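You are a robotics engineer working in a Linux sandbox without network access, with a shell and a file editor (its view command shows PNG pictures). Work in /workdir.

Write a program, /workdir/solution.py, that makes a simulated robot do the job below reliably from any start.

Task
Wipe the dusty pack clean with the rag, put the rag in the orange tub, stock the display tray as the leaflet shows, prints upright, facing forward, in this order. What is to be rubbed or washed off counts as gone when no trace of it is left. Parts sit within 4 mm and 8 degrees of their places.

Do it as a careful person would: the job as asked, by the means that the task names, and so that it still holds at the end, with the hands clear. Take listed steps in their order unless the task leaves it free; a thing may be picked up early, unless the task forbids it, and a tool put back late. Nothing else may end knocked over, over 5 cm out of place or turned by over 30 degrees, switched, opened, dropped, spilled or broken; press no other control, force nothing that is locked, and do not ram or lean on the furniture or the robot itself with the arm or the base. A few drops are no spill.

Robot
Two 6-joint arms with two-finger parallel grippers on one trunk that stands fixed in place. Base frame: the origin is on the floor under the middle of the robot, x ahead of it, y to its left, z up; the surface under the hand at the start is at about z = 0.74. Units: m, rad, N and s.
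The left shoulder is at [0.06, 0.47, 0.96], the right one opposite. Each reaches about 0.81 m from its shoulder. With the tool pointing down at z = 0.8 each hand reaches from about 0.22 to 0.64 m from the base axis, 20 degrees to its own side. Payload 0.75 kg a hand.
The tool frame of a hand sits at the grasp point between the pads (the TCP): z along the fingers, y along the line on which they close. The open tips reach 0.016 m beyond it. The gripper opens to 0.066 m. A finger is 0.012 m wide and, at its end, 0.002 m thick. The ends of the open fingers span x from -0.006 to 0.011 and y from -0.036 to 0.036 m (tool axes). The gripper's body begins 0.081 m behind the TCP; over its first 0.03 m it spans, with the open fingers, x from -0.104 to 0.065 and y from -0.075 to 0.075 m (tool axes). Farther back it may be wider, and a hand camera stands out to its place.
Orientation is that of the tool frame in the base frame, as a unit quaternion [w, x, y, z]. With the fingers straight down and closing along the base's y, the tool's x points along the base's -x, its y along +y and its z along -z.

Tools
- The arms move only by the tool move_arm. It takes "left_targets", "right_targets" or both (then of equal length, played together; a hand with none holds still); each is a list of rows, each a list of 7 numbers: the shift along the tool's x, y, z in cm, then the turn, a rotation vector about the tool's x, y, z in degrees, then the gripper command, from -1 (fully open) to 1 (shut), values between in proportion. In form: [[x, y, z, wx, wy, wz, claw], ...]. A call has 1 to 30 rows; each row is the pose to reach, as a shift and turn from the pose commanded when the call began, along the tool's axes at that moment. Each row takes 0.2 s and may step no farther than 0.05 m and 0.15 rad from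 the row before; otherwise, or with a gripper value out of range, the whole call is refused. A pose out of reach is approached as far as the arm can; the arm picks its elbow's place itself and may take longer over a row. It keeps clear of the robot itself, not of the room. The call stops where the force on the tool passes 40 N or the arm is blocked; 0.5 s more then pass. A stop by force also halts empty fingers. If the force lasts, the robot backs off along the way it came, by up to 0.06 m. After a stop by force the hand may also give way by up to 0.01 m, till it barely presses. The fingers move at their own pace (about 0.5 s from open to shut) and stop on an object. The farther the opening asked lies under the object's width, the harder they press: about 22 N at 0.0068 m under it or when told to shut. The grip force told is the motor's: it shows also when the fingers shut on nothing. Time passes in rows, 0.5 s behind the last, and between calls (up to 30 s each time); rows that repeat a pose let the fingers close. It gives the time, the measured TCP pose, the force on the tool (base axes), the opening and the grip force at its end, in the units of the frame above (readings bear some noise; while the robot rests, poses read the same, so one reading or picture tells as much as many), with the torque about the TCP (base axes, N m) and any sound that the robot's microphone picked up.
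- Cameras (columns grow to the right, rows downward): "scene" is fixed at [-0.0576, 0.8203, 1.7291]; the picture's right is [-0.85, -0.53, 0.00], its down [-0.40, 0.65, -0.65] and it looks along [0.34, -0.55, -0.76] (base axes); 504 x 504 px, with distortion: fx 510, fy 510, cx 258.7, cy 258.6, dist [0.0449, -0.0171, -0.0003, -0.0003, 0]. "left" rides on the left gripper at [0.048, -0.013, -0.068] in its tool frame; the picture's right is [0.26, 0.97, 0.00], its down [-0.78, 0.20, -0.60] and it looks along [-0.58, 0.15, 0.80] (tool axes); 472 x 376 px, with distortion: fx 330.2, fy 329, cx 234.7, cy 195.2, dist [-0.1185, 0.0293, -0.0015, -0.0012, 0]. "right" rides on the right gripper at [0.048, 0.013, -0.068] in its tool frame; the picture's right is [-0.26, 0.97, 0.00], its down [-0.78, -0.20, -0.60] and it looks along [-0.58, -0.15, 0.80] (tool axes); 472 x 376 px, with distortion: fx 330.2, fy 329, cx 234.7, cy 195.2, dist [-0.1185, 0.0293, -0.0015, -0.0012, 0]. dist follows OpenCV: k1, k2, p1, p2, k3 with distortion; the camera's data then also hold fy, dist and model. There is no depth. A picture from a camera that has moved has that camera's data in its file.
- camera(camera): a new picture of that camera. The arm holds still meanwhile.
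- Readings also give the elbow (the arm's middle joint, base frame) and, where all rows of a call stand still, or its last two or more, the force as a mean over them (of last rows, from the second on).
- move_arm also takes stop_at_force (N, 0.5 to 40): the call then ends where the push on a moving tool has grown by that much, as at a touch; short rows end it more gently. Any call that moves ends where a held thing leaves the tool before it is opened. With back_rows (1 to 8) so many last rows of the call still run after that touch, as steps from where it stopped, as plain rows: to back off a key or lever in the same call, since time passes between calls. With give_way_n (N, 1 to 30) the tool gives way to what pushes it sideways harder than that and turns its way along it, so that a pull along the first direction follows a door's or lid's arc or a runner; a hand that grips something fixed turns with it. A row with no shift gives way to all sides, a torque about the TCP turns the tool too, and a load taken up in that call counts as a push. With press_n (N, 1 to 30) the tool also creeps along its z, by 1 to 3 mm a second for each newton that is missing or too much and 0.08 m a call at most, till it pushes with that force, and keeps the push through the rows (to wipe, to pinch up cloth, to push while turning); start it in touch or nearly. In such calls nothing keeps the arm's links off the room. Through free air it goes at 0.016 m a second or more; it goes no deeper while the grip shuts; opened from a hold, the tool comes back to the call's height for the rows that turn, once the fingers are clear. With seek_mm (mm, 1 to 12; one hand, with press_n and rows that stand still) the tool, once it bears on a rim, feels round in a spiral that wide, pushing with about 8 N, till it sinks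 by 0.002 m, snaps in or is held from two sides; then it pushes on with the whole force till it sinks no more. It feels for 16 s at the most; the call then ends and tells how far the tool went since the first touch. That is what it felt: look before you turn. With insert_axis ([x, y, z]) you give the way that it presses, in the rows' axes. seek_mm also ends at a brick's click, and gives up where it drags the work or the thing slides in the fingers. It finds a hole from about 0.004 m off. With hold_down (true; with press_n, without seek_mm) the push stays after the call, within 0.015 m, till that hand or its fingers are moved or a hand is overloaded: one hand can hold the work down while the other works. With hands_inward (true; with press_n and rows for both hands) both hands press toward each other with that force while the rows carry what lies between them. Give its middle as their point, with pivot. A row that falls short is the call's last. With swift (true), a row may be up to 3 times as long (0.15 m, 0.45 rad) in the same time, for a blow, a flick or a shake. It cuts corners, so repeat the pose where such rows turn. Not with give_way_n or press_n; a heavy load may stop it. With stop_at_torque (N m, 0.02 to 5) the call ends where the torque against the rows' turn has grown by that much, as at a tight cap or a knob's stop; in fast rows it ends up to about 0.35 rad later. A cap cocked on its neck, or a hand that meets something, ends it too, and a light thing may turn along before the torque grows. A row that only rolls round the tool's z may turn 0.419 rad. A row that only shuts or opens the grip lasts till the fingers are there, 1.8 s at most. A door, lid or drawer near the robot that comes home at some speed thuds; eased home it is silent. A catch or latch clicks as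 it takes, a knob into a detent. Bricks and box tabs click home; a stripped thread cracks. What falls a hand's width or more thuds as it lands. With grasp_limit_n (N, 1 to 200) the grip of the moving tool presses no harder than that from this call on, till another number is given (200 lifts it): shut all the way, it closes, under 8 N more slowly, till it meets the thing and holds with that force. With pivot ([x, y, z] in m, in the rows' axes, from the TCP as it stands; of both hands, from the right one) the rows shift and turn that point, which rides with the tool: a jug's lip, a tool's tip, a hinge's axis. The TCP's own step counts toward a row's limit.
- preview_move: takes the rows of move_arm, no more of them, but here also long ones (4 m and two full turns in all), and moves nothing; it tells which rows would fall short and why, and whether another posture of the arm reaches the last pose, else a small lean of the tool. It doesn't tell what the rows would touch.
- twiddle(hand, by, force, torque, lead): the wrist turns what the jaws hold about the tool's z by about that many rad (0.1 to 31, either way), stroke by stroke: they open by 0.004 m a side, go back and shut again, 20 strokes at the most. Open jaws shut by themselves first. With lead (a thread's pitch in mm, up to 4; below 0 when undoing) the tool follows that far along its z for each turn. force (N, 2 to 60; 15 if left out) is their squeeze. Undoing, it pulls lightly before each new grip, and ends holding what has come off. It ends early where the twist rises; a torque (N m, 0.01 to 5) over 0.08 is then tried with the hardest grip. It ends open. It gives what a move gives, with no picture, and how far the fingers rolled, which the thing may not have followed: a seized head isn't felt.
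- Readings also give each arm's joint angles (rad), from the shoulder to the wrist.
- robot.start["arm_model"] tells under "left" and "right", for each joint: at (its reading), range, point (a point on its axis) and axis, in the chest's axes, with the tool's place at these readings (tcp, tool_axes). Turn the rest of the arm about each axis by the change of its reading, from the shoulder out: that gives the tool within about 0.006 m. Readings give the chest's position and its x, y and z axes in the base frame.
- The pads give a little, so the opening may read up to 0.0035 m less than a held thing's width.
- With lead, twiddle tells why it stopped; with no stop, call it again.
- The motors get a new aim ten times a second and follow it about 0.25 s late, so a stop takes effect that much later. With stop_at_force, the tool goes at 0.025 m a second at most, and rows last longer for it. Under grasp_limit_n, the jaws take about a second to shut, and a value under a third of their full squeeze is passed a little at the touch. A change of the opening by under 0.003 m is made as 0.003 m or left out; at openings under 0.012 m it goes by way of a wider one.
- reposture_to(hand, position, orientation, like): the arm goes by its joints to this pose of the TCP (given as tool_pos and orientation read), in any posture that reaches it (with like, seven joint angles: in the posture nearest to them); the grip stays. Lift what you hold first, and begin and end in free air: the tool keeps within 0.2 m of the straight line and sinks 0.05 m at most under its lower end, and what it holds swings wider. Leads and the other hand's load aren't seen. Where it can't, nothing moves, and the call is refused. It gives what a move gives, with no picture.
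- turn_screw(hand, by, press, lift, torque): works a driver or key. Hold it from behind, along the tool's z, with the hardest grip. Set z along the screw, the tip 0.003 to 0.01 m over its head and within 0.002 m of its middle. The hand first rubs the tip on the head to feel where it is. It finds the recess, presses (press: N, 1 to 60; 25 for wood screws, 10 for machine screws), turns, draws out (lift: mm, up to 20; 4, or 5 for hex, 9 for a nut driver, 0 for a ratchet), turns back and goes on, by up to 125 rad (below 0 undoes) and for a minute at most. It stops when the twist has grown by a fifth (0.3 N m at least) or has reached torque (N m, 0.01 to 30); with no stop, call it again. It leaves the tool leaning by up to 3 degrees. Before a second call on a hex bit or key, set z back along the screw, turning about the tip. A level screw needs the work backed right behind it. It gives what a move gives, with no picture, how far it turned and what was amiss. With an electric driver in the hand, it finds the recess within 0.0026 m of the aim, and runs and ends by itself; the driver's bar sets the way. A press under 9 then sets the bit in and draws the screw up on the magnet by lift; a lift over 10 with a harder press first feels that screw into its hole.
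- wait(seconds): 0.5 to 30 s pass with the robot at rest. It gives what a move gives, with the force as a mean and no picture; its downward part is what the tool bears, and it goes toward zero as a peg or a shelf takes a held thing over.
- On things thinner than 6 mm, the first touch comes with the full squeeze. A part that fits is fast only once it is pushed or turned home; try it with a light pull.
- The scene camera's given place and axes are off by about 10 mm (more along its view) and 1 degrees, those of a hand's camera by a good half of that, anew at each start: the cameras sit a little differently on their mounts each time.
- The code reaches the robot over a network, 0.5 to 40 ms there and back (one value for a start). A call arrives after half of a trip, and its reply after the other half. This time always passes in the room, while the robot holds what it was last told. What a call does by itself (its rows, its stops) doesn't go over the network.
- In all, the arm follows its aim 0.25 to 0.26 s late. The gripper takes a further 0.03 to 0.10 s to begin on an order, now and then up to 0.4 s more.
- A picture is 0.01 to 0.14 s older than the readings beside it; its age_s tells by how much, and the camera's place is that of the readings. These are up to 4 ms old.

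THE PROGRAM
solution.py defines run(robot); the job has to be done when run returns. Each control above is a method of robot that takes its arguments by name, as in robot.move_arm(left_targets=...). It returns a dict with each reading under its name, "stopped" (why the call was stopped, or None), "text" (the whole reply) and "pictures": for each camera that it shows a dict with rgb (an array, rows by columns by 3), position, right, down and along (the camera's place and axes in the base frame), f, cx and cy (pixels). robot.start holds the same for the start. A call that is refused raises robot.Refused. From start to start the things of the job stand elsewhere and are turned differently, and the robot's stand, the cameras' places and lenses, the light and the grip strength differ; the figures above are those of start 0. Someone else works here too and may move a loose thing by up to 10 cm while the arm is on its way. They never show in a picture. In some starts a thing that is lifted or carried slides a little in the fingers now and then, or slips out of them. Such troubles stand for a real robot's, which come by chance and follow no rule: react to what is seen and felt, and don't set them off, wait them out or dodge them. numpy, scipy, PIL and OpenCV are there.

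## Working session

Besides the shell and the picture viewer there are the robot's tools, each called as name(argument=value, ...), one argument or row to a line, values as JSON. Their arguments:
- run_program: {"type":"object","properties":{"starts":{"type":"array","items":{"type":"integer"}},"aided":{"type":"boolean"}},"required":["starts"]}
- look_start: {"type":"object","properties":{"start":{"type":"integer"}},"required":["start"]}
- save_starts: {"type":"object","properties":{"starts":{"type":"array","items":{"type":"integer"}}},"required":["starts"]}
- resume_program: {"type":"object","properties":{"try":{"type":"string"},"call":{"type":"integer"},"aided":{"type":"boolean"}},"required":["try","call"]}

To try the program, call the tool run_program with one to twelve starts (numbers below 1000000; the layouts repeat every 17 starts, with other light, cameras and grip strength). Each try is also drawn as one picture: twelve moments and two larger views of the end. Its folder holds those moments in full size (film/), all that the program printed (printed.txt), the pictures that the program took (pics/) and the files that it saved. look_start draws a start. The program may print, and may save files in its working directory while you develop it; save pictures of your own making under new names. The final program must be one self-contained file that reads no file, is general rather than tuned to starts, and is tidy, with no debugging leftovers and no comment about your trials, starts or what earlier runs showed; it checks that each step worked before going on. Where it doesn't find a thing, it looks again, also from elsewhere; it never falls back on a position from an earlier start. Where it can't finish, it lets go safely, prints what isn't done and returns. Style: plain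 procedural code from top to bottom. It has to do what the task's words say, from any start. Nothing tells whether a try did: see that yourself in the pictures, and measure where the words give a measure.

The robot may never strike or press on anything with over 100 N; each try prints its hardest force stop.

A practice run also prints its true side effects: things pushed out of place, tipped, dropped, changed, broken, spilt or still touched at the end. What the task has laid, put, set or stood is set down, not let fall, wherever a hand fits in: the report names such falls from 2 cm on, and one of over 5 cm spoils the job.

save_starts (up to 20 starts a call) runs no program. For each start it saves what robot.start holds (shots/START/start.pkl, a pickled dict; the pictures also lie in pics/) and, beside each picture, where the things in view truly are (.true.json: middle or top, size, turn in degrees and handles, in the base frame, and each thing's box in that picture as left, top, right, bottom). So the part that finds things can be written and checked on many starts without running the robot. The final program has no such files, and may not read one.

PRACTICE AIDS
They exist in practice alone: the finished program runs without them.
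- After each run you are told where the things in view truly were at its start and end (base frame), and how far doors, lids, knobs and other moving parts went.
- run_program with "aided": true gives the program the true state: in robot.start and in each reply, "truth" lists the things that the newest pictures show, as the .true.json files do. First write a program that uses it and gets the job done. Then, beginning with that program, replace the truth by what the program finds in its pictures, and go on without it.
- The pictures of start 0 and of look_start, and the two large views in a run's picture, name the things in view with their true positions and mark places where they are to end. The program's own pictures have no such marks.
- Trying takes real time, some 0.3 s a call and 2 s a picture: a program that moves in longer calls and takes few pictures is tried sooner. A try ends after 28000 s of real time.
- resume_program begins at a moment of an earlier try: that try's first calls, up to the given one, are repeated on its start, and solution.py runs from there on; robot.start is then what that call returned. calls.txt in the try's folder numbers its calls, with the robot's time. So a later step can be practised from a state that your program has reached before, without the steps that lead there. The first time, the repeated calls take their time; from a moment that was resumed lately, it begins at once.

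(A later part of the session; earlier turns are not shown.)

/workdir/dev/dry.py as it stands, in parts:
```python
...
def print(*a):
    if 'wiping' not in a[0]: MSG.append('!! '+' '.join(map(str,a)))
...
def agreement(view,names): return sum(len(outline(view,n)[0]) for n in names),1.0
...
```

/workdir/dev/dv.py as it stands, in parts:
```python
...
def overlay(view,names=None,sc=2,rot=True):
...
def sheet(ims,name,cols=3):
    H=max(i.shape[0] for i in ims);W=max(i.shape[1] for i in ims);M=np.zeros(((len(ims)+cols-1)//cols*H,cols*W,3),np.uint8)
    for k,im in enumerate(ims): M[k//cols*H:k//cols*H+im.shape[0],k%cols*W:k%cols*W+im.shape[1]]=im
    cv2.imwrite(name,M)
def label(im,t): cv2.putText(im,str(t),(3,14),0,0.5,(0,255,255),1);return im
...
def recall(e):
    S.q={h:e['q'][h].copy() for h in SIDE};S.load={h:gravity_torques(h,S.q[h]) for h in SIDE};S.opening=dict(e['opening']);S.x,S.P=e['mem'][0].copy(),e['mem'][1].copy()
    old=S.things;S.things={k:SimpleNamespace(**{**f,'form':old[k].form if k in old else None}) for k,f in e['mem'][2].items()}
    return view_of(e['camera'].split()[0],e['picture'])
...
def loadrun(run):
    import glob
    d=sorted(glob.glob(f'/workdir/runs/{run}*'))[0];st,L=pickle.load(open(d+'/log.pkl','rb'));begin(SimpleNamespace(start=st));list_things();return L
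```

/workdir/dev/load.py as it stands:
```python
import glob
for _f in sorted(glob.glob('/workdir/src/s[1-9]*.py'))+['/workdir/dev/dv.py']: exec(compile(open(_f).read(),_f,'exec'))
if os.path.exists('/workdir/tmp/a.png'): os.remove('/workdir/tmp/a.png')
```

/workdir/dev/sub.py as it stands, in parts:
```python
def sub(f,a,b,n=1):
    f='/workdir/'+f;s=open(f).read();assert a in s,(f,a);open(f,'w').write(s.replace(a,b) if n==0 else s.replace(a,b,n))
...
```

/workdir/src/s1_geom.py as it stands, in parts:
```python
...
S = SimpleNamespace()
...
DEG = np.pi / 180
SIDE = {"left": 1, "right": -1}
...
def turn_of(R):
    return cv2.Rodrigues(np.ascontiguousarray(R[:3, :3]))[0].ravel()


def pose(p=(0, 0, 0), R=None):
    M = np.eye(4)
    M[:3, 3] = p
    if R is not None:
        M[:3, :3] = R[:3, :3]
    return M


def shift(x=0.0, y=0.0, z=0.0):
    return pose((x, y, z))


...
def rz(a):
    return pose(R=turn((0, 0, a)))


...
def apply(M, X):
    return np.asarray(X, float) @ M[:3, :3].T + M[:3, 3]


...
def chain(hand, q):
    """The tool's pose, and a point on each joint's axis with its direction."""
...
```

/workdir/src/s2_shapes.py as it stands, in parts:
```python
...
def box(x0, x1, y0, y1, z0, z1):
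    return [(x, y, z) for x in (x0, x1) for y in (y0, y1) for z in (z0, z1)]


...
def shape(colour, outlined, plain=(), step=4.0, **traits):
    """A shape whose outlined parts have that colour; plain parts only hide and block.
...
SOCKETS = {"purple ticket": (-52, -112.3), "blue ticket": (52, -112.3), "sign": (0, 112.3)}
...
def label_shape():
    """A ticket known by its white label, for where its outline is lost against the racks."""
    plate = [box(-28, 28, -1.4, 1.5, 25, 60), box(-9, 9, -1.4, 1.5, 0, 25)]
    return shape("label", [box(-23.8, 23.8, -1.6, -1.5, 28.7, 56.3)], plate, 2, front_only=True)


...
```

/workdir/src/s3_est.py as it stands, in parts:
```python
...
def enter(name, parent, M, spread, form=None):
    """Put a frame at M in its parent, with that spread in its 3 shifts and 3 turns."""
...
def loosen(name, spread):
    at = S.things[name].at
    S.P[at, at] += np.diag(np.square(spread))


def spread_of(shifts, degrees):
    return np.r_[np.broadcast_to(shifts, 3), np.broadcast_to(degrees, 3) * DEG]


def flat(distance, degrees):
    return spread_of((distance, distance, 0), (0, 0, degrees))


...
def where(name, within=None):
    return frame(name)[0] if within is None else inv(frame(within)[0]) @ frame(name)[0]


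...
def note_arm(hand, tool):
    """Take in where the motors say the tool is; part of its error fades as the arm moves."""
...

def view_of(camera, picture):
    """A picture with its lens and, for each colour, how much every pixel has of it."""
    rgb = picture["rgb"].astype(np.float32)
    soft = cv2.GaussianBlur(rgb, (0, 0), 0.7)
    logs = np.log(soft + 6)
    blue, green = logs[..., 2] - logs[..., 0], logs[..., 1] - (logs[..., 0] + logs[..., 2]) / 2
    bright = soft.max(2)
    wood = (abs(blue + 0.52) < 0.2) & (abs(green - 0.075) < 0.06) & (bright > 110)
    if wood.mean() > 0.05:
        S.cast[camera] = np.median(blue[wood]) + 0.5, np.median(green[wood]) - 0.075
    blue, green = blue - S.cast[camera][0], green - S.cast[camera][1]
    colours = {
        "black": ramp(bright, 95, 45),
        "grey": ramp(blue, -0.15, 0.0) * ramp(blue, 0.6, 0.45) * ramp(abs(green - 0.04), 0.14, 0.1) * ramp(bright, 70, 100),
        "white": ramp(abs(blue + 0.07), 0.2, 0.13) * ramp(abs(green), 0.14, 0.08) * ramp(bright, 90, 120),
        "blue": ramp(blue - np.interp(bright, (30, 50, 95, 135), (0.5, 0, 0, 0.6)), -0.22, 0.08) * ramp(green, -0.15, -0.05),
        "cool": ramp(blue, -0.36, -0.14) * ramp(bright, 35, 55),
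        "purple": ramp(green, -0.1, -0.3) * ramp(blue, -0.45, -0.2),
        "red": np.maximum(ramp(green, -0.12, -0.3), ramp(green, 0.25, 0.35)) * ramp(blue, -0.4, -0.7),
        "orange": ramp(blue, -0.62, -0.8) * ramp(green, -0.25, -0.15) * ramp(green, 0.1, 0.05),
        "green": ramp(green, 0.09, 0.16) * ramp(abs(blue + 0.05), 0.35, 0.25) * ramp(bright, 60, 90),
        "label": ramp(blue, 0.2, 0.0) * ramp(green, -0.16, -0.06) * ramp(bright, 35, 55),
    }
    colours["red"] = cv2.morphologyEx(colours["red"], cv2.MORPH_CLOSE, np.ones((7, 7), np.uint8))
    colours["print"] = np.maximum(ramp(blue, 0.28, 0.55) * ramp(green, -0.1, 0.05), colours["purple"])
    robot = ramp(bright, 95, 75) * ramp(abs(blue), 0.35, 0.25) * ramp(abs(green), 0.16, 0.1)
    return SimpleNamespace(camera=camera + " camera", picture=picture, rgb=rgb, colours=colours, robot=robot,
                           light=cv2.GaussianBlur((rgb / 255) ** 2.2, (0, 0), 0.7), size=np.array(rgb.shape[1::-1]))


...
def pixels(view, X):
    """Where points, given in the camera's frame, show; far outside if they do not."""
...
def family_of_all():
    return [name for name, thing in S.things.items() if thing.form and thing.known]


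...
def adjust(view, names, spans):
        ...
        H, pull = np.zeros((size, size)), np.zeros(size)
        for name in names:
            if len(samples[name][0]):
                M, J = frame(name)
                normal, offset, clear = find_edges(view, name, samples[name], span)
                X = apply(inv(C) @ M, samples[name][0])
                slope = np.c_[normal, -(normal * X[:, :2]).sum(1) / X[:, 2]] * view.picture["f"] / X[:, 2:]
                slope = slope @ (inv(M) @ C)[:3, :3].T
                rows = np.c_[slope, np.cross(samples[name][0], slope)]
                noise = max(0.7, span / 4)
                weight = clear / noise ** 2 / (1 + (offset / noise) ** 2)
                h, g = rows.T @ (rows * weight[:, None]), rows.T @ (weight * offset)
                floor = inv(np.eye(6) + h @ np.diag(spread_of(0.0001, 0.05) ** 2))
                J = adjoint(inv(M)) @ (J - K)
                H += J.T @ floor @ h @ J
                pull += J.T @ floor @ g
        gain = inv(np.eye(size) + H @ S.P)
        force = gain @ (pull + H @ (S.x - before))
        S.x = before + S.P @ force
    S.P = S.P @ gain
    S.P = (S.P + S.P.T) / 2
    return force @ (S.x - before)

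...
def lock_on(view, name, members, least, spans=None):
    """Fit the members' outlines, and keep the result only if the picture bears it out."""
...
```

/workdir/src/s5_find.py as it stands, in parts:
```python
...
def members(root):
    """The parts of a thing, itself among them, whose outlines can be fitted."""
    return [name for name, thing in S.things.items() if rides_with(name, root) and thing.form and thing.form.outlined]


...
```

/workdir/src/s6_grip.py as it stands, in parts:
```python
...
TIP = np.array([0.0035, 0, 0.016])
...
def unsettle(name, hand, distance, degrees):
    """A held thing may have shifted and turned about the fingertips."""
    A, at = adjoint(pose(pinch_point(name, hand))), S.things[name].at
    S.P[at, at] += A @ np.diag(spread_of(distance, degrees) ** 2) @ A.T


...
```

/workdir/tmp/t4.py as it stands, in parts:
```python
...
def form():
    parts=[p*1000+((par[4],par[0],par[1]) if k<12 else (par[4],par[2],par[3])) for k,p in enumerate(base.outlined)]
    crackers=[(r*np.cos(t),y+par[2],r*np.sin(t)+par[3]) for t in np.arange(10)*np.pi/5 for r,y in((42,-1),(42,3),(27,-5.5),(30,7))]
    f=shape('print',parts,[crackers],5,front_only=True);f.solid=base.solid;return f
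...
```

View /workdir/tmp/a.png

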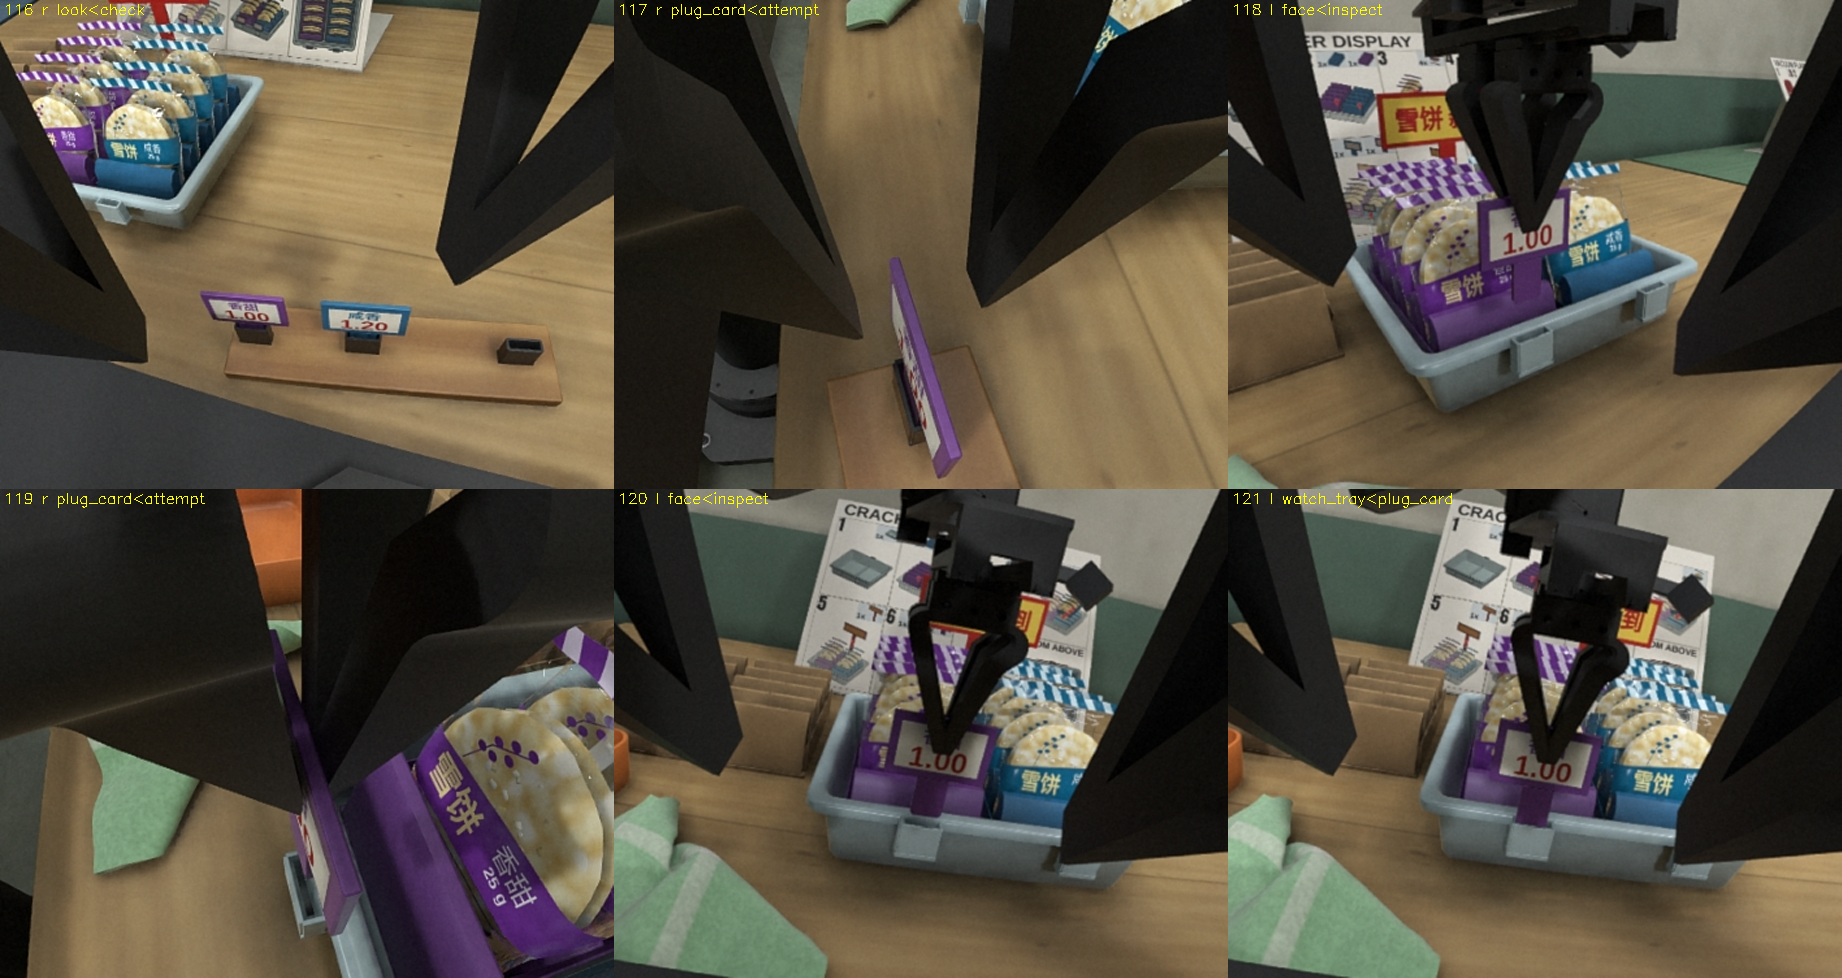

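```bash
cd /workdir && cat dev/sub.py && cat > tmp/t8.py <<'E'
exec(open('/workdir/dev/load.py').read())
P=lambda t:pose(t.get('centre',t.get('top')))@rz(t['yaw']*DEG)
n,k,h='purple ticket','purple price ticket',.03
E=[]
for run in ['021_start'+s for s in sys.argv[1:]]:
    L=loadrun(run);print(run);S.things[n].form=label_shape()
    idx=[i for i,e in enumerate(L) if e['mem'][2][n]['parent']=='right']
    if not idx: continue
    recall(L[idx[0]-1]);enter(n,'right',L[idx[0]]['mem'][2][n]['pose'],np.zeros(6));unsettle(n,'right',(0.0015,0.0005,0.0015),(1,1.5,1))
    for i in idx:
        e=L[i];S.opening=dict(e['opening'])
        for hand in SIDE:
            note_arm(hand,chain(hand,e['q'][hand])[0])
            for side in (-1, 1): S.things[f"{hand} finger {side}"].pose = shift(y=side * S.opening[hand] / 2)
        v=view_of(e['camera'].split()[0],e['picture']);a=0
        if 'watch' in e['tag']: unsettle(n,'right',0.0004,0.8)
        if e['camera'][0]=='l': a=lock_on(v,n,[n],30)
        loosen('tray',flat(0.0005,0.3));b=lock_on(v,'tray',members('tray'),50)
        T={t['name']:t for t in e['reply'].get('truth',[])}
        if k in T and 'display tray' in T:
            I=inv(P(T['display tray'])@shift(z=-.0272));sk=np.r_[SOCKETS[n],34.5+h*1000]
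            est,tr=apply(where(n,'tray'),(0,0,h))*1000-sk,apply(I,T[k]['centre'])*1000-sk;E.append(est-tr)
            print(i,e['camera'][0],e['tag'][:10],'err',est-tr,'true',tr,T[k]['tilt'],'tilt',turn_of(where(n,'tray'))/DEG,round(a),round(b))
print(np.mean(E,0),np.std(E,0))
E
python - <<'E'
exec(open('/workdir/dev/sub.py').read())
f='/workdir/src/s3_est.py'
sub(f,"rows = np.c_[slope, np.cross(samples[name][0], slope)]","rows = np.c_[slope, np.cross(samples[name][0], slope), np.ones(len(X))]")
sub(f,"floor = inv(np.eye(6) + h @ np.diag(spread_of(0.0001, 0.05) ** 2))","floor = inv(np.eye(7) + h @ np.diag(np.r_[spread_of(0.0001, 0.05), BLOOM] ** 2))[:6]")
sub(f,"H += J.T @ floor @ h @ J","H += J.T @ floor @ h[:, :6] @ J")
sub(f,"def view_of(","BLOOM = 0.35  # pixels by which all edges of a thing may seem to lie too far out or in\n\n\ndef view_of(")
E
python tmp/t8.py 2 3 4 10 12 13 22
```

```text
def sub(f,a,b,n=1):
    f='/workdir/'+f;s=open(f).read();assert a in s,(f,a);open(f,'w').write(s.replace(a,b) if n==0 else s.replace(a,b,n))
def block(f,start,end,new):
    f='/workdir/'+f;s=open(f).read();a=s.index(start);b=s.index(end,a+1) if end else len(s);open(f,'w').write(s[:a]+new+s[b:])
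021_start2
113 l face<inspe err [ 0.29  0.58 -1.6 ] true [ 0.59 -4.18 43.7 ] 1 tilt [ 2.22 -0.23  2.77] 58 328
114 r plug_card< err [-0.52 -0.24 -1.81] true [ 0.59 -4.18 43.7 ] 1 tilt [ 2.29 -0.26  2.96] 0 86
115 l face<inspe err [-0.39  1.8  -2.65] true [-0.04 -0.23 28.7 ] 2 tilt [0.79 0.13 0.05] 64 322
116 l watch_tray err [-0.33  2.81 -2.95] true [ 0.79  0.92 11.7 ] 2 tilt [1.51 0.36 0.19] 64 311
117 l face<inspe err [ 2.69  2.12 -2.82] true [-1.72 -1.28 47.7 ] 3 tilt [ 0.22 -0.05 -0.2 ] 62 324
118 r plug_card< err [ 2.27  1.63 -2.63] true [-1.72 -1.28 47.7 ] 3 tilt [ 0.34 -0.12 -0.01] 0 90
119 l face<inspe err [ 0.77  2.95 -2.37] true [-3.56 -2.55 27.7 ] 3 tilt [0.58 0.55 0.32] 64 324
120 l watch_tray err [ 0.88  3.25 -3.17] true [-1.58 -2.27 20.7 ] 4 tilt [0.55 1.19 0.46] 64 313
121 l face<inspe err [ 2.73  3.29 -2.33] true [-2.15 -5.38 47.7 ] 4 tilt [0.31 0.06 0.41] 62 338
122 r plug_card< err [ 2.1   2.57 -2.18] true [-2.15 -5.38 47.7 ] 4 tilt [0.41 0.06 0.49] 0 87
123 l face<inspe err [ 1.03  2.75 -2.81] true [-3.42 -3.54 27.7 ] 3 tilt [1.45 0.49 0.88] 64 314
124 l watch_tray err [-1.76  4.95 -3.26] true [ 1.58 -4.02 20.7 ] 4 tilt [1.12 1.05 0.61] 64 307
021_start3
118 l face<inspe err [ 0.83  1.57 -1.55] true [-3.   0.3 44.7] 1 tilt [1.26 0.93 2.18] 60 439
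119 r plug_card< err [-0.48  1.6  -1.72] true [-3.   0.3 44.7] 1 tilt [1.12 0.92 1.85] 0 75
120 l face<inspe err [-0.1   2.28 -1.65] true [ 1.  -0.7 26.7] 1 tilt [0.95 0.35 0.32] 64 328
121 l watch_tray err [ 0.24  3.99 -2.8 ] true [-2.  -0.7 20.7] 3 tilt [ 0.95  0.57 -0.21] 63 0
122 l face<inspe err [ 2.01  3.62 -2.48] true [-1.  -1.7 46.7] 3 tilt [ 0.15  0.02 -0.64] 62 454
123 r plug_card< err [ 1.72  2.79 -2.16] true [-1.  -1.7 46.7] 3 tilt [ 0.14  0.1  -0.74] 0 0
124 l face<inspe err [ 1.05  3.67 -2.41] true [-4.  -4.7 28.7] 3 tilt [0.51 0.44 1.06] 64 339
125 l watch_tray err [-0.11  3.9  -3.04] true [-3.  -2.7 20.7] 4 tilt [0.37 0.57 0.92] 63 0
126 l face<inspe err [ 2.09  3.22 -2.56] true [-3.  -3.7 46.7] 3 tilt [0.24 0.24 0.29] 61 446
127 r plug_card< err [ 1.7   2.76 -2.24] true [-3.  -3.7 46.7] 3 tilt [0.2  0.28 0.23] 0 0
128 l face<inspe err [ 0.38  3.98 -2.58] true [-5.  -4.7 29.7] 3 tilt [1.1  0.87 0.75] 65 337
129 l watch_tray err [ 1.31  4.73 -3.15] true [-1.  -2.7 20.7] 5 tilt [0.12 0.33 0.36] 64 322
021_start4
120 l face<inspe err [ 2.31  0.66 -1.82] true [-6.   1.3 41.7] 1 tilt [1.58 0.5  1.65] 60 358
121 r plug_card< err [ 1.91  0.84 -2.  ] true [-6.   1.3 41.7] 1 tilt [1.39 0.57 1.72] 0 76
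122 l face<inspe err [ 0.87  1.95 -2.3 ] true [-1.  -0.7 26.7] 1 tilt [ 1.08  0.11 -0.52] 65 384
123 l watch_tray err [ 1.68  3.3  -3.28] true [-4.   0.3 20.7] 3 tilt [ 0.99  0.51 -0.1 ] 65 389
124 l face<inspe err [ 2.63  1.66 -2.07] true [-3.   0.3 44.7] 3 tilt [ 0.56 -0.16 -0.37] 62 370
125 r plug_card< err [ 2.64  2.1  -2.28] true [-3.   0.3 44.7] 3 tilt [ 0.48 -0.18 -0.29] 0 0
126 l face<inspe err [ 1.51  2.72 -3.24] true [-3.  -1.7 28.7] 3 tilt [0.34 0.94 0.39] 64 396
127 l watch_tray err [ 1.91  3.46 -3.21] true [-3.  -1.7 20.7] 5 tilt [-0.21  0.91  0.69] 63 385
128 l face<inspe err [ 2.87  2.86 -2.75] true [-4.  -1.7 45.7] 4 tilt [0.19 0.46 0.31] 63 366
129 r plug_card< err [ 2.95  3.29 -3.03] true [-4.  -1.7 45.7] 4 tilt [0.16 0.48 0.44] 0 0
130 l face<inspe err [ 1.32  3.81 -3.29] true [-4.  -4.7 27.7] 3 tilt [1.22 0.79 1.09] 64 387
131 l watch_tray err [ 2.26  3.61 -3.21] true [-4.  -2.7 20.7] 4 tilt [0.72 0.7  0.57] 64 381
021_start10
117 l face<inspe err [ 0.74  0.91 -1.99] true [-2.56 -0.02 40.7 ] 0 tilt [ 1.58 -0.07  1.46] 61 372
118 r plug_card< err [ 0.71  0.96 -1.91] true [-2.56 -0.02 40.7 ] 0 tilt [1.51 0.06 1.54] 0 0
119 l face<inspe err [ 0.25  2.4  -2.12] true [-0.46 -0.8  26.7 ] 2 tilt [ 0.96  0.13 -0.05] 64 394
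120 l watch_tray err [-0.06  3.5  -2.84] true [-1.46 -0.91 20.7 ] 4 tilt [0.76 0.61 0.39] 65 380
121 l face<inspe err [ 1.03  2.78 -1.97] true [-1.46 -0.91 46.7 ] 3 tilt [ 0.55  0.11 -0.57] 63 398
122 r plug_card< err [ 1.    2.77 -1.55] true [-1.46 -0.91 46.7 ] 3 tilt [ 0.51  0.2  -0.48] 0 0
123 l face<inspe err [ 0.55  3.39 -2.85] true [-3.24 -3.11 30.7 ] 3 tilt [0.42 0.82 0.83] 64 394
124 l watch_tray err [ 0.43  3.32 -2.96] true [-1.25 -2.9  20.7 ] 5 tilt [-0.01  0.73  0.65] 64 380
125 l face<inspe err [ 1.2   2.76 -2.56] true [-1.25 -2.9  45.7 ] 4 tilt [0.09 0.14 0.07] 64 389
126 r plug_card< err [ 0.9   1.98 -2.33] true [-1.25 -2.9  45.7 ] 4 tilt [0.13 0.23 0.33] 0 76
127 l face<inspe err [ 1.02  3.56 -3.07] true [-2.04 -4.99 27.7 ] 3 tilt [0.98 0.27 1.18] 65 386
128 l watch_tray err [ 0.5   3.93 -2.78] true [-2.35 -2.01 20.7 ] 4 tilt [0.66 0.99 0.92] 65 373
021_start12
118 l face<inspe err [ 1.62  0.94 -1.71] true [-2.  -0.7 40.7] 0 tilt [1.53 0.16 1.5 ] 61 330
119 r plug_card< err [ 0.24  1.09 -1.23] true [-2.  -0.7 40.7] 0 tilt [1.6  0.29 1.54] 0 66
120 l face<inspe err [ 1.16  1.47 -2.21] true [-1.  -0.7 27.7] 2 tilt [ 0.66  0.16 -0.28] 64 0
121 l watch_tray err [ 1.41  2.14 -2.9 ] true [-3.   0.3 20.7] 3 tilt [0.82 0.4  0.  ] 65 0
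122 l face<inspe err [ 1.51  2.8  -2.22] true [-2.  -0.7 44.7] 3 tilt [ 0.45  0.14 -0.63] 63 371
123 r plug_card< err [ 0.47  2.97 -1.86] true [-2.  -0.7 44.7] 3 tilt [ 0.54  0.26 -0.51] 0 69
124 l face<inspe err [ 0.78  2.11 -2.26] true [-1.  -2.7 25.7] 3 tilt [0.33 0.35 0.28] 65 0
125 l watch_tray err [ 0.94  3.26 -3.18] true [-4.  -0.7 20.7] 4 tilt [0.04 0.81 0.31] 65 0
126 l face<inspe err [ 2.8   3.08 -2.45] true [-5.  -2.7 46.7] 2 tilt [0.66 0.75 0.62] 63 381
127 r plug_card< err [ 1.47  3.23 -2.21] true [-5.  -2.7 46.7] 2 tilt [0.68 0.89 0.48] 0 66
128 l face<inspe err [ 1.94  3.02 -2.64] true [-3.  -4.7 27.7] 2 tilt [0.79 0.28 1.08] 65 0
129 l watch_tray err [ 1.27  3.59 -3.1 ] true [-3.  -2.7 20.7] 4 tilt [0.31 0.61 0.46] 65 0
021_start13
128 l face<inspe err [ 1.51  1.66 -2.44] true [-4.   0.3 40.7] 0 tilt [1.3  0.22 1.48] 59 371
129 r plug_card< err [ 0.72  0.51 -1.9 ] true [-4.   0.3 40.7] 0 tilt [1.34 0.36 1.69] 0 70
130 l face<inspe err [ 0.44  2.4  -1.99] true [-2.  -1.7 28.7] 1 tilt [ 0.91  0.27 -0.33] 65 371
131 l watch_tray err [ 0.64  3.57 -2.99] true [-2.  -1.7 20.7] 3 tilt [0.99 0.51 0.36] 63 350
132 l face<inspe err [ 1.55  2.59 -2.47] true [-2.  -1.7 46.7] 3 tilt [ 0.24  0.12 -0.33] 63 378
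133 r plug_card< err [ 1.44  2.06 -2.44] true [-2.  -1.7 46.7] 3 tilt [ 0.26  0.23 -0.24] 0 0
134 l face<inspe err [ 0.72  3.06 -2.48] true [-5.  -2.7 30.7] 3 tilt [0.86 0.99 0.57] 65 366
135 l watch_tray err [ 0.12  4.05 -3.33] true [-0.  -1.7 20.7] 4 tilt [0.12 0.46 0.11] 64 347
136 l face<inspe err [ 1.39  3.15 -2.92] true [-1.  -1.7 46.7] 3 tilt [ 0.5   0.3  -0.24] 63 377
137 r plug_card< err [ 1.46  3.13 -3.01] true [-1.  -1.7 46.7] 3 tilt [ 0.6   0.5  -0.23] 0 0
138 l face<inspe err [ 0.49  3.25 -2.8 ] true [-2.  -4.7 26.7] 3 tilt [1.01 0.38 0.95] 65 349
139 l watch_tray err [ 0.7   3.86 -3.3 ] true [-1.  -2.7 20.7] 4 tilt [0.37 0.65 0.3 ] 65 346
021_start22
127 l face<inspe err [ 0.27 -0.47 -1.63] true [-0.77  2.48 40.7 ] 0 tilt [ 1.72 -0.7   1.96] 57 432
128 r plug_card< err [ 0.02 -0.58 -1.59] true [-0.77  2.48 40.7 ] 0 tilt [ 1.6  -0.85  1.79] 0 63
129 l face<inspe err [-0.15  1.41 -2.53] true [ 0.05  0.4  27.7 ] 2 tilt [ 0.5   0.18 -0.15] 57 324
130 l watch_tray err [-0.39  1.97 -2.21] true [ 1.13  1.31 10.7 ] 2 tilt [0.94 0.64 0.43] 60 0
131 l watch_tray err [ 0.43  2.95 -3.44] true [-0.86  1.49  7.7 ] 3 tilt [0.83 0.69 0.46] 58 0
132 l face<inspe err [ 3.33 -3.84  9.83] true [ 0.43  5.64 23.7 ] 5 tilt [-0.64 -0.94 -0.13] 59 0
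133 r look<find err [113.9   58.71 197.66] true [ 1.01 -0.42  0.7 ] 0 tilt [35.35 10.86 79.44] 0 647
134 s find<recov err [113.9   58.71 197.66] true [ 1.01 -0.42  0.7 ] 0 tilt [35.35 10.86 79.44] 0 0
135 r look<find err [ 450.41 -195.25  296.23] true [ 1.01 -0.42  0.7 ] 0 tilt [ 25.15  -5.75 104.28] 0 0
136 r look<find err [ 609.01 -280.7   289.54] true [ 1.01 -0.42  0.7 ] 0 tilt [ -2.16  12.81 150.14] 0 0
137 r look<find err [ 606.51 -331.84  217.52] true [ 1.01 -0.42  0.7 ] 0 tilt [-13.83  11.22 117.84] 0 0
138 r look<find err [ 623.62 -399.71  216.91] true [ 1.01 -0.42  0.7 ] 0 tilt [ 5.83 -5.38 55.15] 0 0
139 r look<find err [247.34 -37.74 293.31] true [ 1.01 -0.42  0.7 ] 0 tilt [ -14.85   15.82 -174.  ] 0 0
140 r look<find err [460.62   5.59 294.06] true [ 1.01 -0.42  0.7 ] 0 tilt [  8.28 -17.73 152.57] 0 0
141 r look<find err [ 607.49 -102.64  293.66] true [ 1.01 -0.42  0.7 ] 0 tilt [  5.93 -16.39 117.28] 0 0
142 r look<find err [ 286.38 -169.23  296.48] true [ 1.01 -0.42  0.7 ] 0 tilt [ 23.68  -9.92 175.35] 0 367
[ 47.76 -13.64  27.4 ] [146.17  68.97  84.29]Traceback (most recent call last):
  File "<stdin>", line 3, in <module>
  File "<string>", line 2, in sub
FileNotFoundError: [Errno 2] No such file or directory: '/workdir//workdir/src/s3_est.py'
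```

```bash
cd /workdir && python - <<'E'
exec(open('/workdir/dev/sub.py').read())
f='src/s3_est.py'
sub(f,"rows = np.c_[slope, np.cross(samples[name][0], slope)]","rows = np.c_[slope, np.cross(samples[name][0], slope), np.ones(len(X))]")
sub(f,"floor = inv(np.eye(6) + h @ np.diag(spread_of(0.0001, 0.05) ** 2))","floor = inv(np.eye(7) + h @ np.diag(np.r_[spread_of(0.0001, 0.05), BLOOM] ** 2))[:6]")
sub(f,"H += J.T @ floor @ h @ J","H += J.T @ floor @ h[:, :6] @ J")
sub(f,"def view_of(","BLOOM = 0.35  # pixels by which all edges of a thing may seem to lie too far out or in\n\n\ndef view_of(")
E
cat > tmp/t9.py <<'E'
exec(open('/workdir/dev/load.py').read())
n='purple ticket'
ims=[]
for run,ids in (('3',(117,118,120)),('13',(127,128,130))):
    L=loadrun('021_start'+run)
    for i in ids:
        v=recall(L[i]);S.things[n].form=label_shape()
        c=pixels(v,apply(where(n,v.camera),(0,0,.03)));sc=6
        im=overlay(v,[n,'tray'],sc,False);x,y=(c*sc).astype(int);im=im[max(y-330,0):y+330,max(x-300,0):x+300][::-1,::-1].copy();ims.append(label(im,i))
sheet(ims,'tmp/a.png',3)
E
python tmp/t9.py
```

```text
(no output)
```

View /workdir/tmp/a.png

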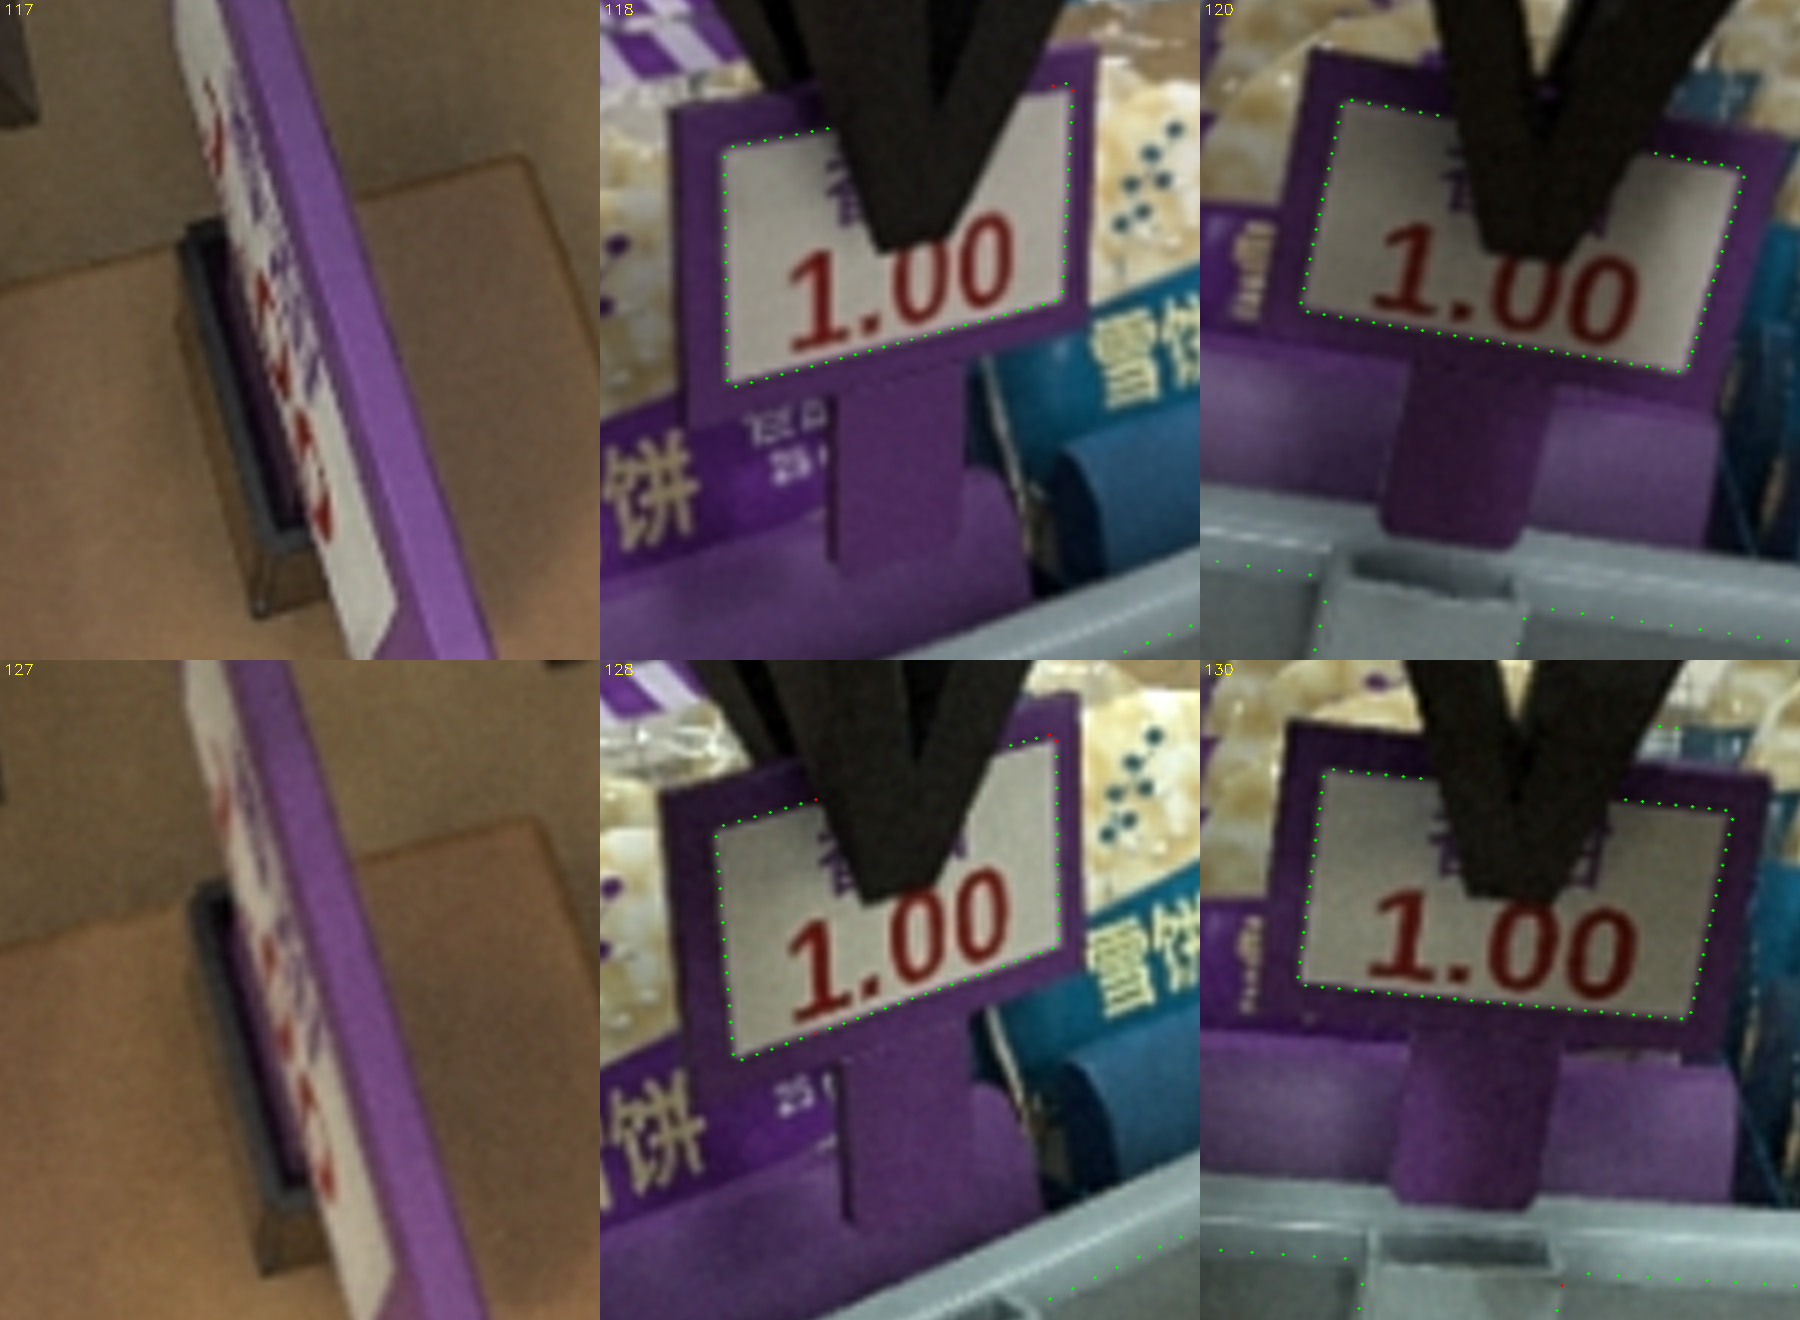

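```bash
cd /workdir && cat > tmp/t8.py <<'E'
exec(open('/workdir/dev/load.py').read())
P=lambda t:pose(t.get('centre',t.get('top')))@rz(t['yaw']*DEG)
n,k,h='purple ticket','purple price ticket',.03
D=[]
for run in ['021_start'+s for s in '2 3 4 10 12 13'.split()]:
    L=loadrun(run);idx=[i for i,e in enumerate(L) if e['mem'][2][n]['parent']=='right'];D.append([L[idx[0]-1]]+[L[i] for i in idx]);del L
def lab(w,b,t):
    plate = [box(-28, 28, -1.4, 1.5, 25, 60), box(-9, 9, -1.4, 1.5, 0, 25)]
    return shape("label", [box(-w, w, -1.6, -1.5, b, t)], plate, 2, front_only=True)
def trial(*par,verbose=False):
    E=[];S.things[n].form=lab(*par);fails=0
    for L in D:
        recall(L[0]);enter(n,'right',L[1]['mem'][2][n]['pose'],np.zeros(6));unsettle(n,'right',(0.0015,0.0005,0.0015),(1,1.5,1))
        for e in L[1:]:
            S.opening=dict(e['opening'])
            for hand in SIDE:
                note_arm(hand,chain(hand,e['q'][hand])[0])
                for side in (-1, 1): S.things[f"{hand} finger {side}"].pose = shift(y=side * S.opening[hand] / 2)
            v=view_of(e['camera'].split()[0],e['picture']);a=0
            if 'watch' in e['tag']: unsettle(n,'right',0.0004,0.8)
            if e['camera'][0]=='l': a=lock_on(v,n,[n],30)
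            loosen('tray',flat(0.0005,0.3));b=lock_on(v,'tray',members('tray'),50);fails+=not b
            T={t['name']:t for t in e['reply'].get('truth',[])}
            if k in T and 'display tray' in T:
                I=inv(P(T['display tray'])@shift(z=-.0272));sk=np.r_[SOCKETS[n],34.5+h*1000]
                est,tr=apply(where(n,'tray'),(0,0,h))*1000-sk,apply(I,T[k]['centre'])*1000-sk
                G=where('right',n);s=np.sign(G[1,1])
                E.append(np.r_[est-tr,apply(G,TIP)[1]*1000,s*G[2,1]/DEG,s*G[0,1]/DEG,np.arccos(where(n)[2,2])/DEG-T[k]['tilt']])
                if verbose: print(e['camera'][0],e['tag'][:8],E[-1],round(a),round(b))
    print(par,np.mean(E,0),np.std(E,0),fails,len(E))
if __name__=='__main__':
    for par in eval(sys.argv[1]): trial(*par)
E
python tmp/t8.py "[(23.8,28.7,56.3),(23.5,29,56),(23.5,29.3,55.7),(23.2,29.3,55.7),(23.2,29.6,55.4)]"
```

```text
(23.8, 28.7, 56.3) [ 0.42  0.36 -1.8  -0.47 -1.21  0.58 -1.09] [0.86 0.54 0.35 0.29 0.39 0.28 0.82] 21 72
(23.5, 29, 56) [ 0.27 -0.01 -1.68 -0.26 -0.67  0.25 -0.59] [0.86 0.48 0.34 0.21 0.23 0.24 0.6 ] 18 72
(23.5, 29.3, 55.7) [ 0.18 -0.33 -1.68 -0.26  0.6   0.93  0.64] [0.87 0.52 0.34 0.22 0.38 0.27 0.48] 17 72
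(23.2, 29.3, 55.7) [ 0.07 -0.45 -1.51 -0.02 -0.29  0.06 -0.26] [0.87 0.51 0.33 0.2  0.22 0.21 0.51] 17 72
(23.2, 29.6, 55.4) [ 0.02 -0.71 -1.53 -0.03  0.97  0.76  0.99] [0.87 0.55 0.33 0.2  0.46 0.24 0.56] 17 72
```

```bash
cd /workdir && python - <<'E'
exec(open('/workdir/dev/sub.py').read())
sub('src/s2_shapes.py',"box(-23.8, 23.8, -1.6, -1.5, 28.7, 56.3)","box(-23.3, 23.3, -1.6, -1.5, 28.5, 55)")
E
cat > tmp/mv.py <<'E'
# overlay of (run,index) pairs: python tmp/mv.py cols scale names run:i run:i ...
exec(open('/workdir/dev/load.py').read())
cols,sc=int(sys.argv[1]),float(sys.argv[2]);ims=[];last=None
for a in sys.argv[4:]:
    run,ids=a.split(':');L=loadrun(run if '_' in run else '021_start'+run)
    for i in ids.split(','):
        i=int(i);v=recall(L[i]);names=[m for n in sys.argv[3].split(',') for m in members(n) if S.things[m].known] if sys.argv[3]!='-' else [n for n in family_of_all() if S.things[n].form.outlined and n!='leaflet']
        print(run,i,L[i]['tag'],L[i].get('locks'),[(n,agreement(v,[n])[0],round(agreement(v,[n])[1],2)) for n in names if agreement(v,[n])[0]>10 and 'finger' not in n])
        im=overlay(v,names,max(sc,1))
        if sc<1: im=cv2.resize(im,None,fx=sc,fy=sc,interpolation=cv2.INTER_AREA)
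        ims.append(label(im[:int(376*sc),:int(472*sc)].copy(),f"{run} {i} {v.camera[0]} {L[i]['tag'][:22]}"))
sheet(ims,'tmp/a.png',cols)
E
sed -i 's/round(agreement(v,\[n\])\[1\],2)/round(float(agreement(v,[n])[1]),2)/' tmp/mv.py
python tmp/mv.py 3 1.3 tray 12:120,124 22:130,133 10:118 3:121
```

```text
12 120 face<inspect [('purple ticket', 64), ('tray', 0)] [('tray', 147, 0.72), ('purple rack', 36, 0.56), ('pack 0', 50, 0.74), ('pack 1', 13, 0.62), ('pack 2', 13, 0.62), ('pack 3', 43, 0.77), ('pack 4', 12, 0.5), ('pack 5', 31, 0.55), ('pack 6', 40, 0.62), ('pack 7', 23, 0.91), ('sign', 74, 0.22)]
12 124 face<inspect [('purple ticket', 65), ('tray', 0)] [('tray', 147, 0.75), ('purple rack', 34, 0.56), ('pack 0', 51, 0.65), ('pack 1', 13, 0.46), ('pack 2', 13, 0.62), ('pack 3', 43, 0.77), ('pack 4', 12, 0.92), ('pack 5', 31, 0.55), ('pack 6', 40, 0.57), ('pack 7', 22, 0.91), ('sign', 75, 0.32)]
22 130 watch_tray<plug_card [('purple ticket', 60), ('tray', 0)] [('tray', 123, 0.84), ('pack 0', 39, 0.87), ('pack 1', 33, 0.79), ('pack 2', 32, 0.88), ('pack 3', 14, 0.57), ('pack 4', 29, 0.79), ('pack 5', 13, 0.0), ('pack 6', 15, 0.2), ('pack 7', 40, 0.85), ('sign', 111, 0.39)]
22 133 look<find [('tray', 0), ('tray', 0), ('tray', 0), ('tray', 0)] []
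10 118 plug_card<attempt [('tray', 0)] [('tray', 23, 0.61), ('purple rack', 28, 0.29), ('pack 7', 46, 0.63)]
3 121 watch_tray<plug_card [('purple ticket', 63), ('tray', 0)] [('tray', 125, 0.94), ('purple rack', 19, 0.58), ('pack 0', 62, 0.82), ('pack 3', 43, 0.56), ('pack 5', 30, 0.57), ('pack 6', 51, 0.65), ('pack 7', 18, 0.67), ('sign', 79, 0.35)]
```

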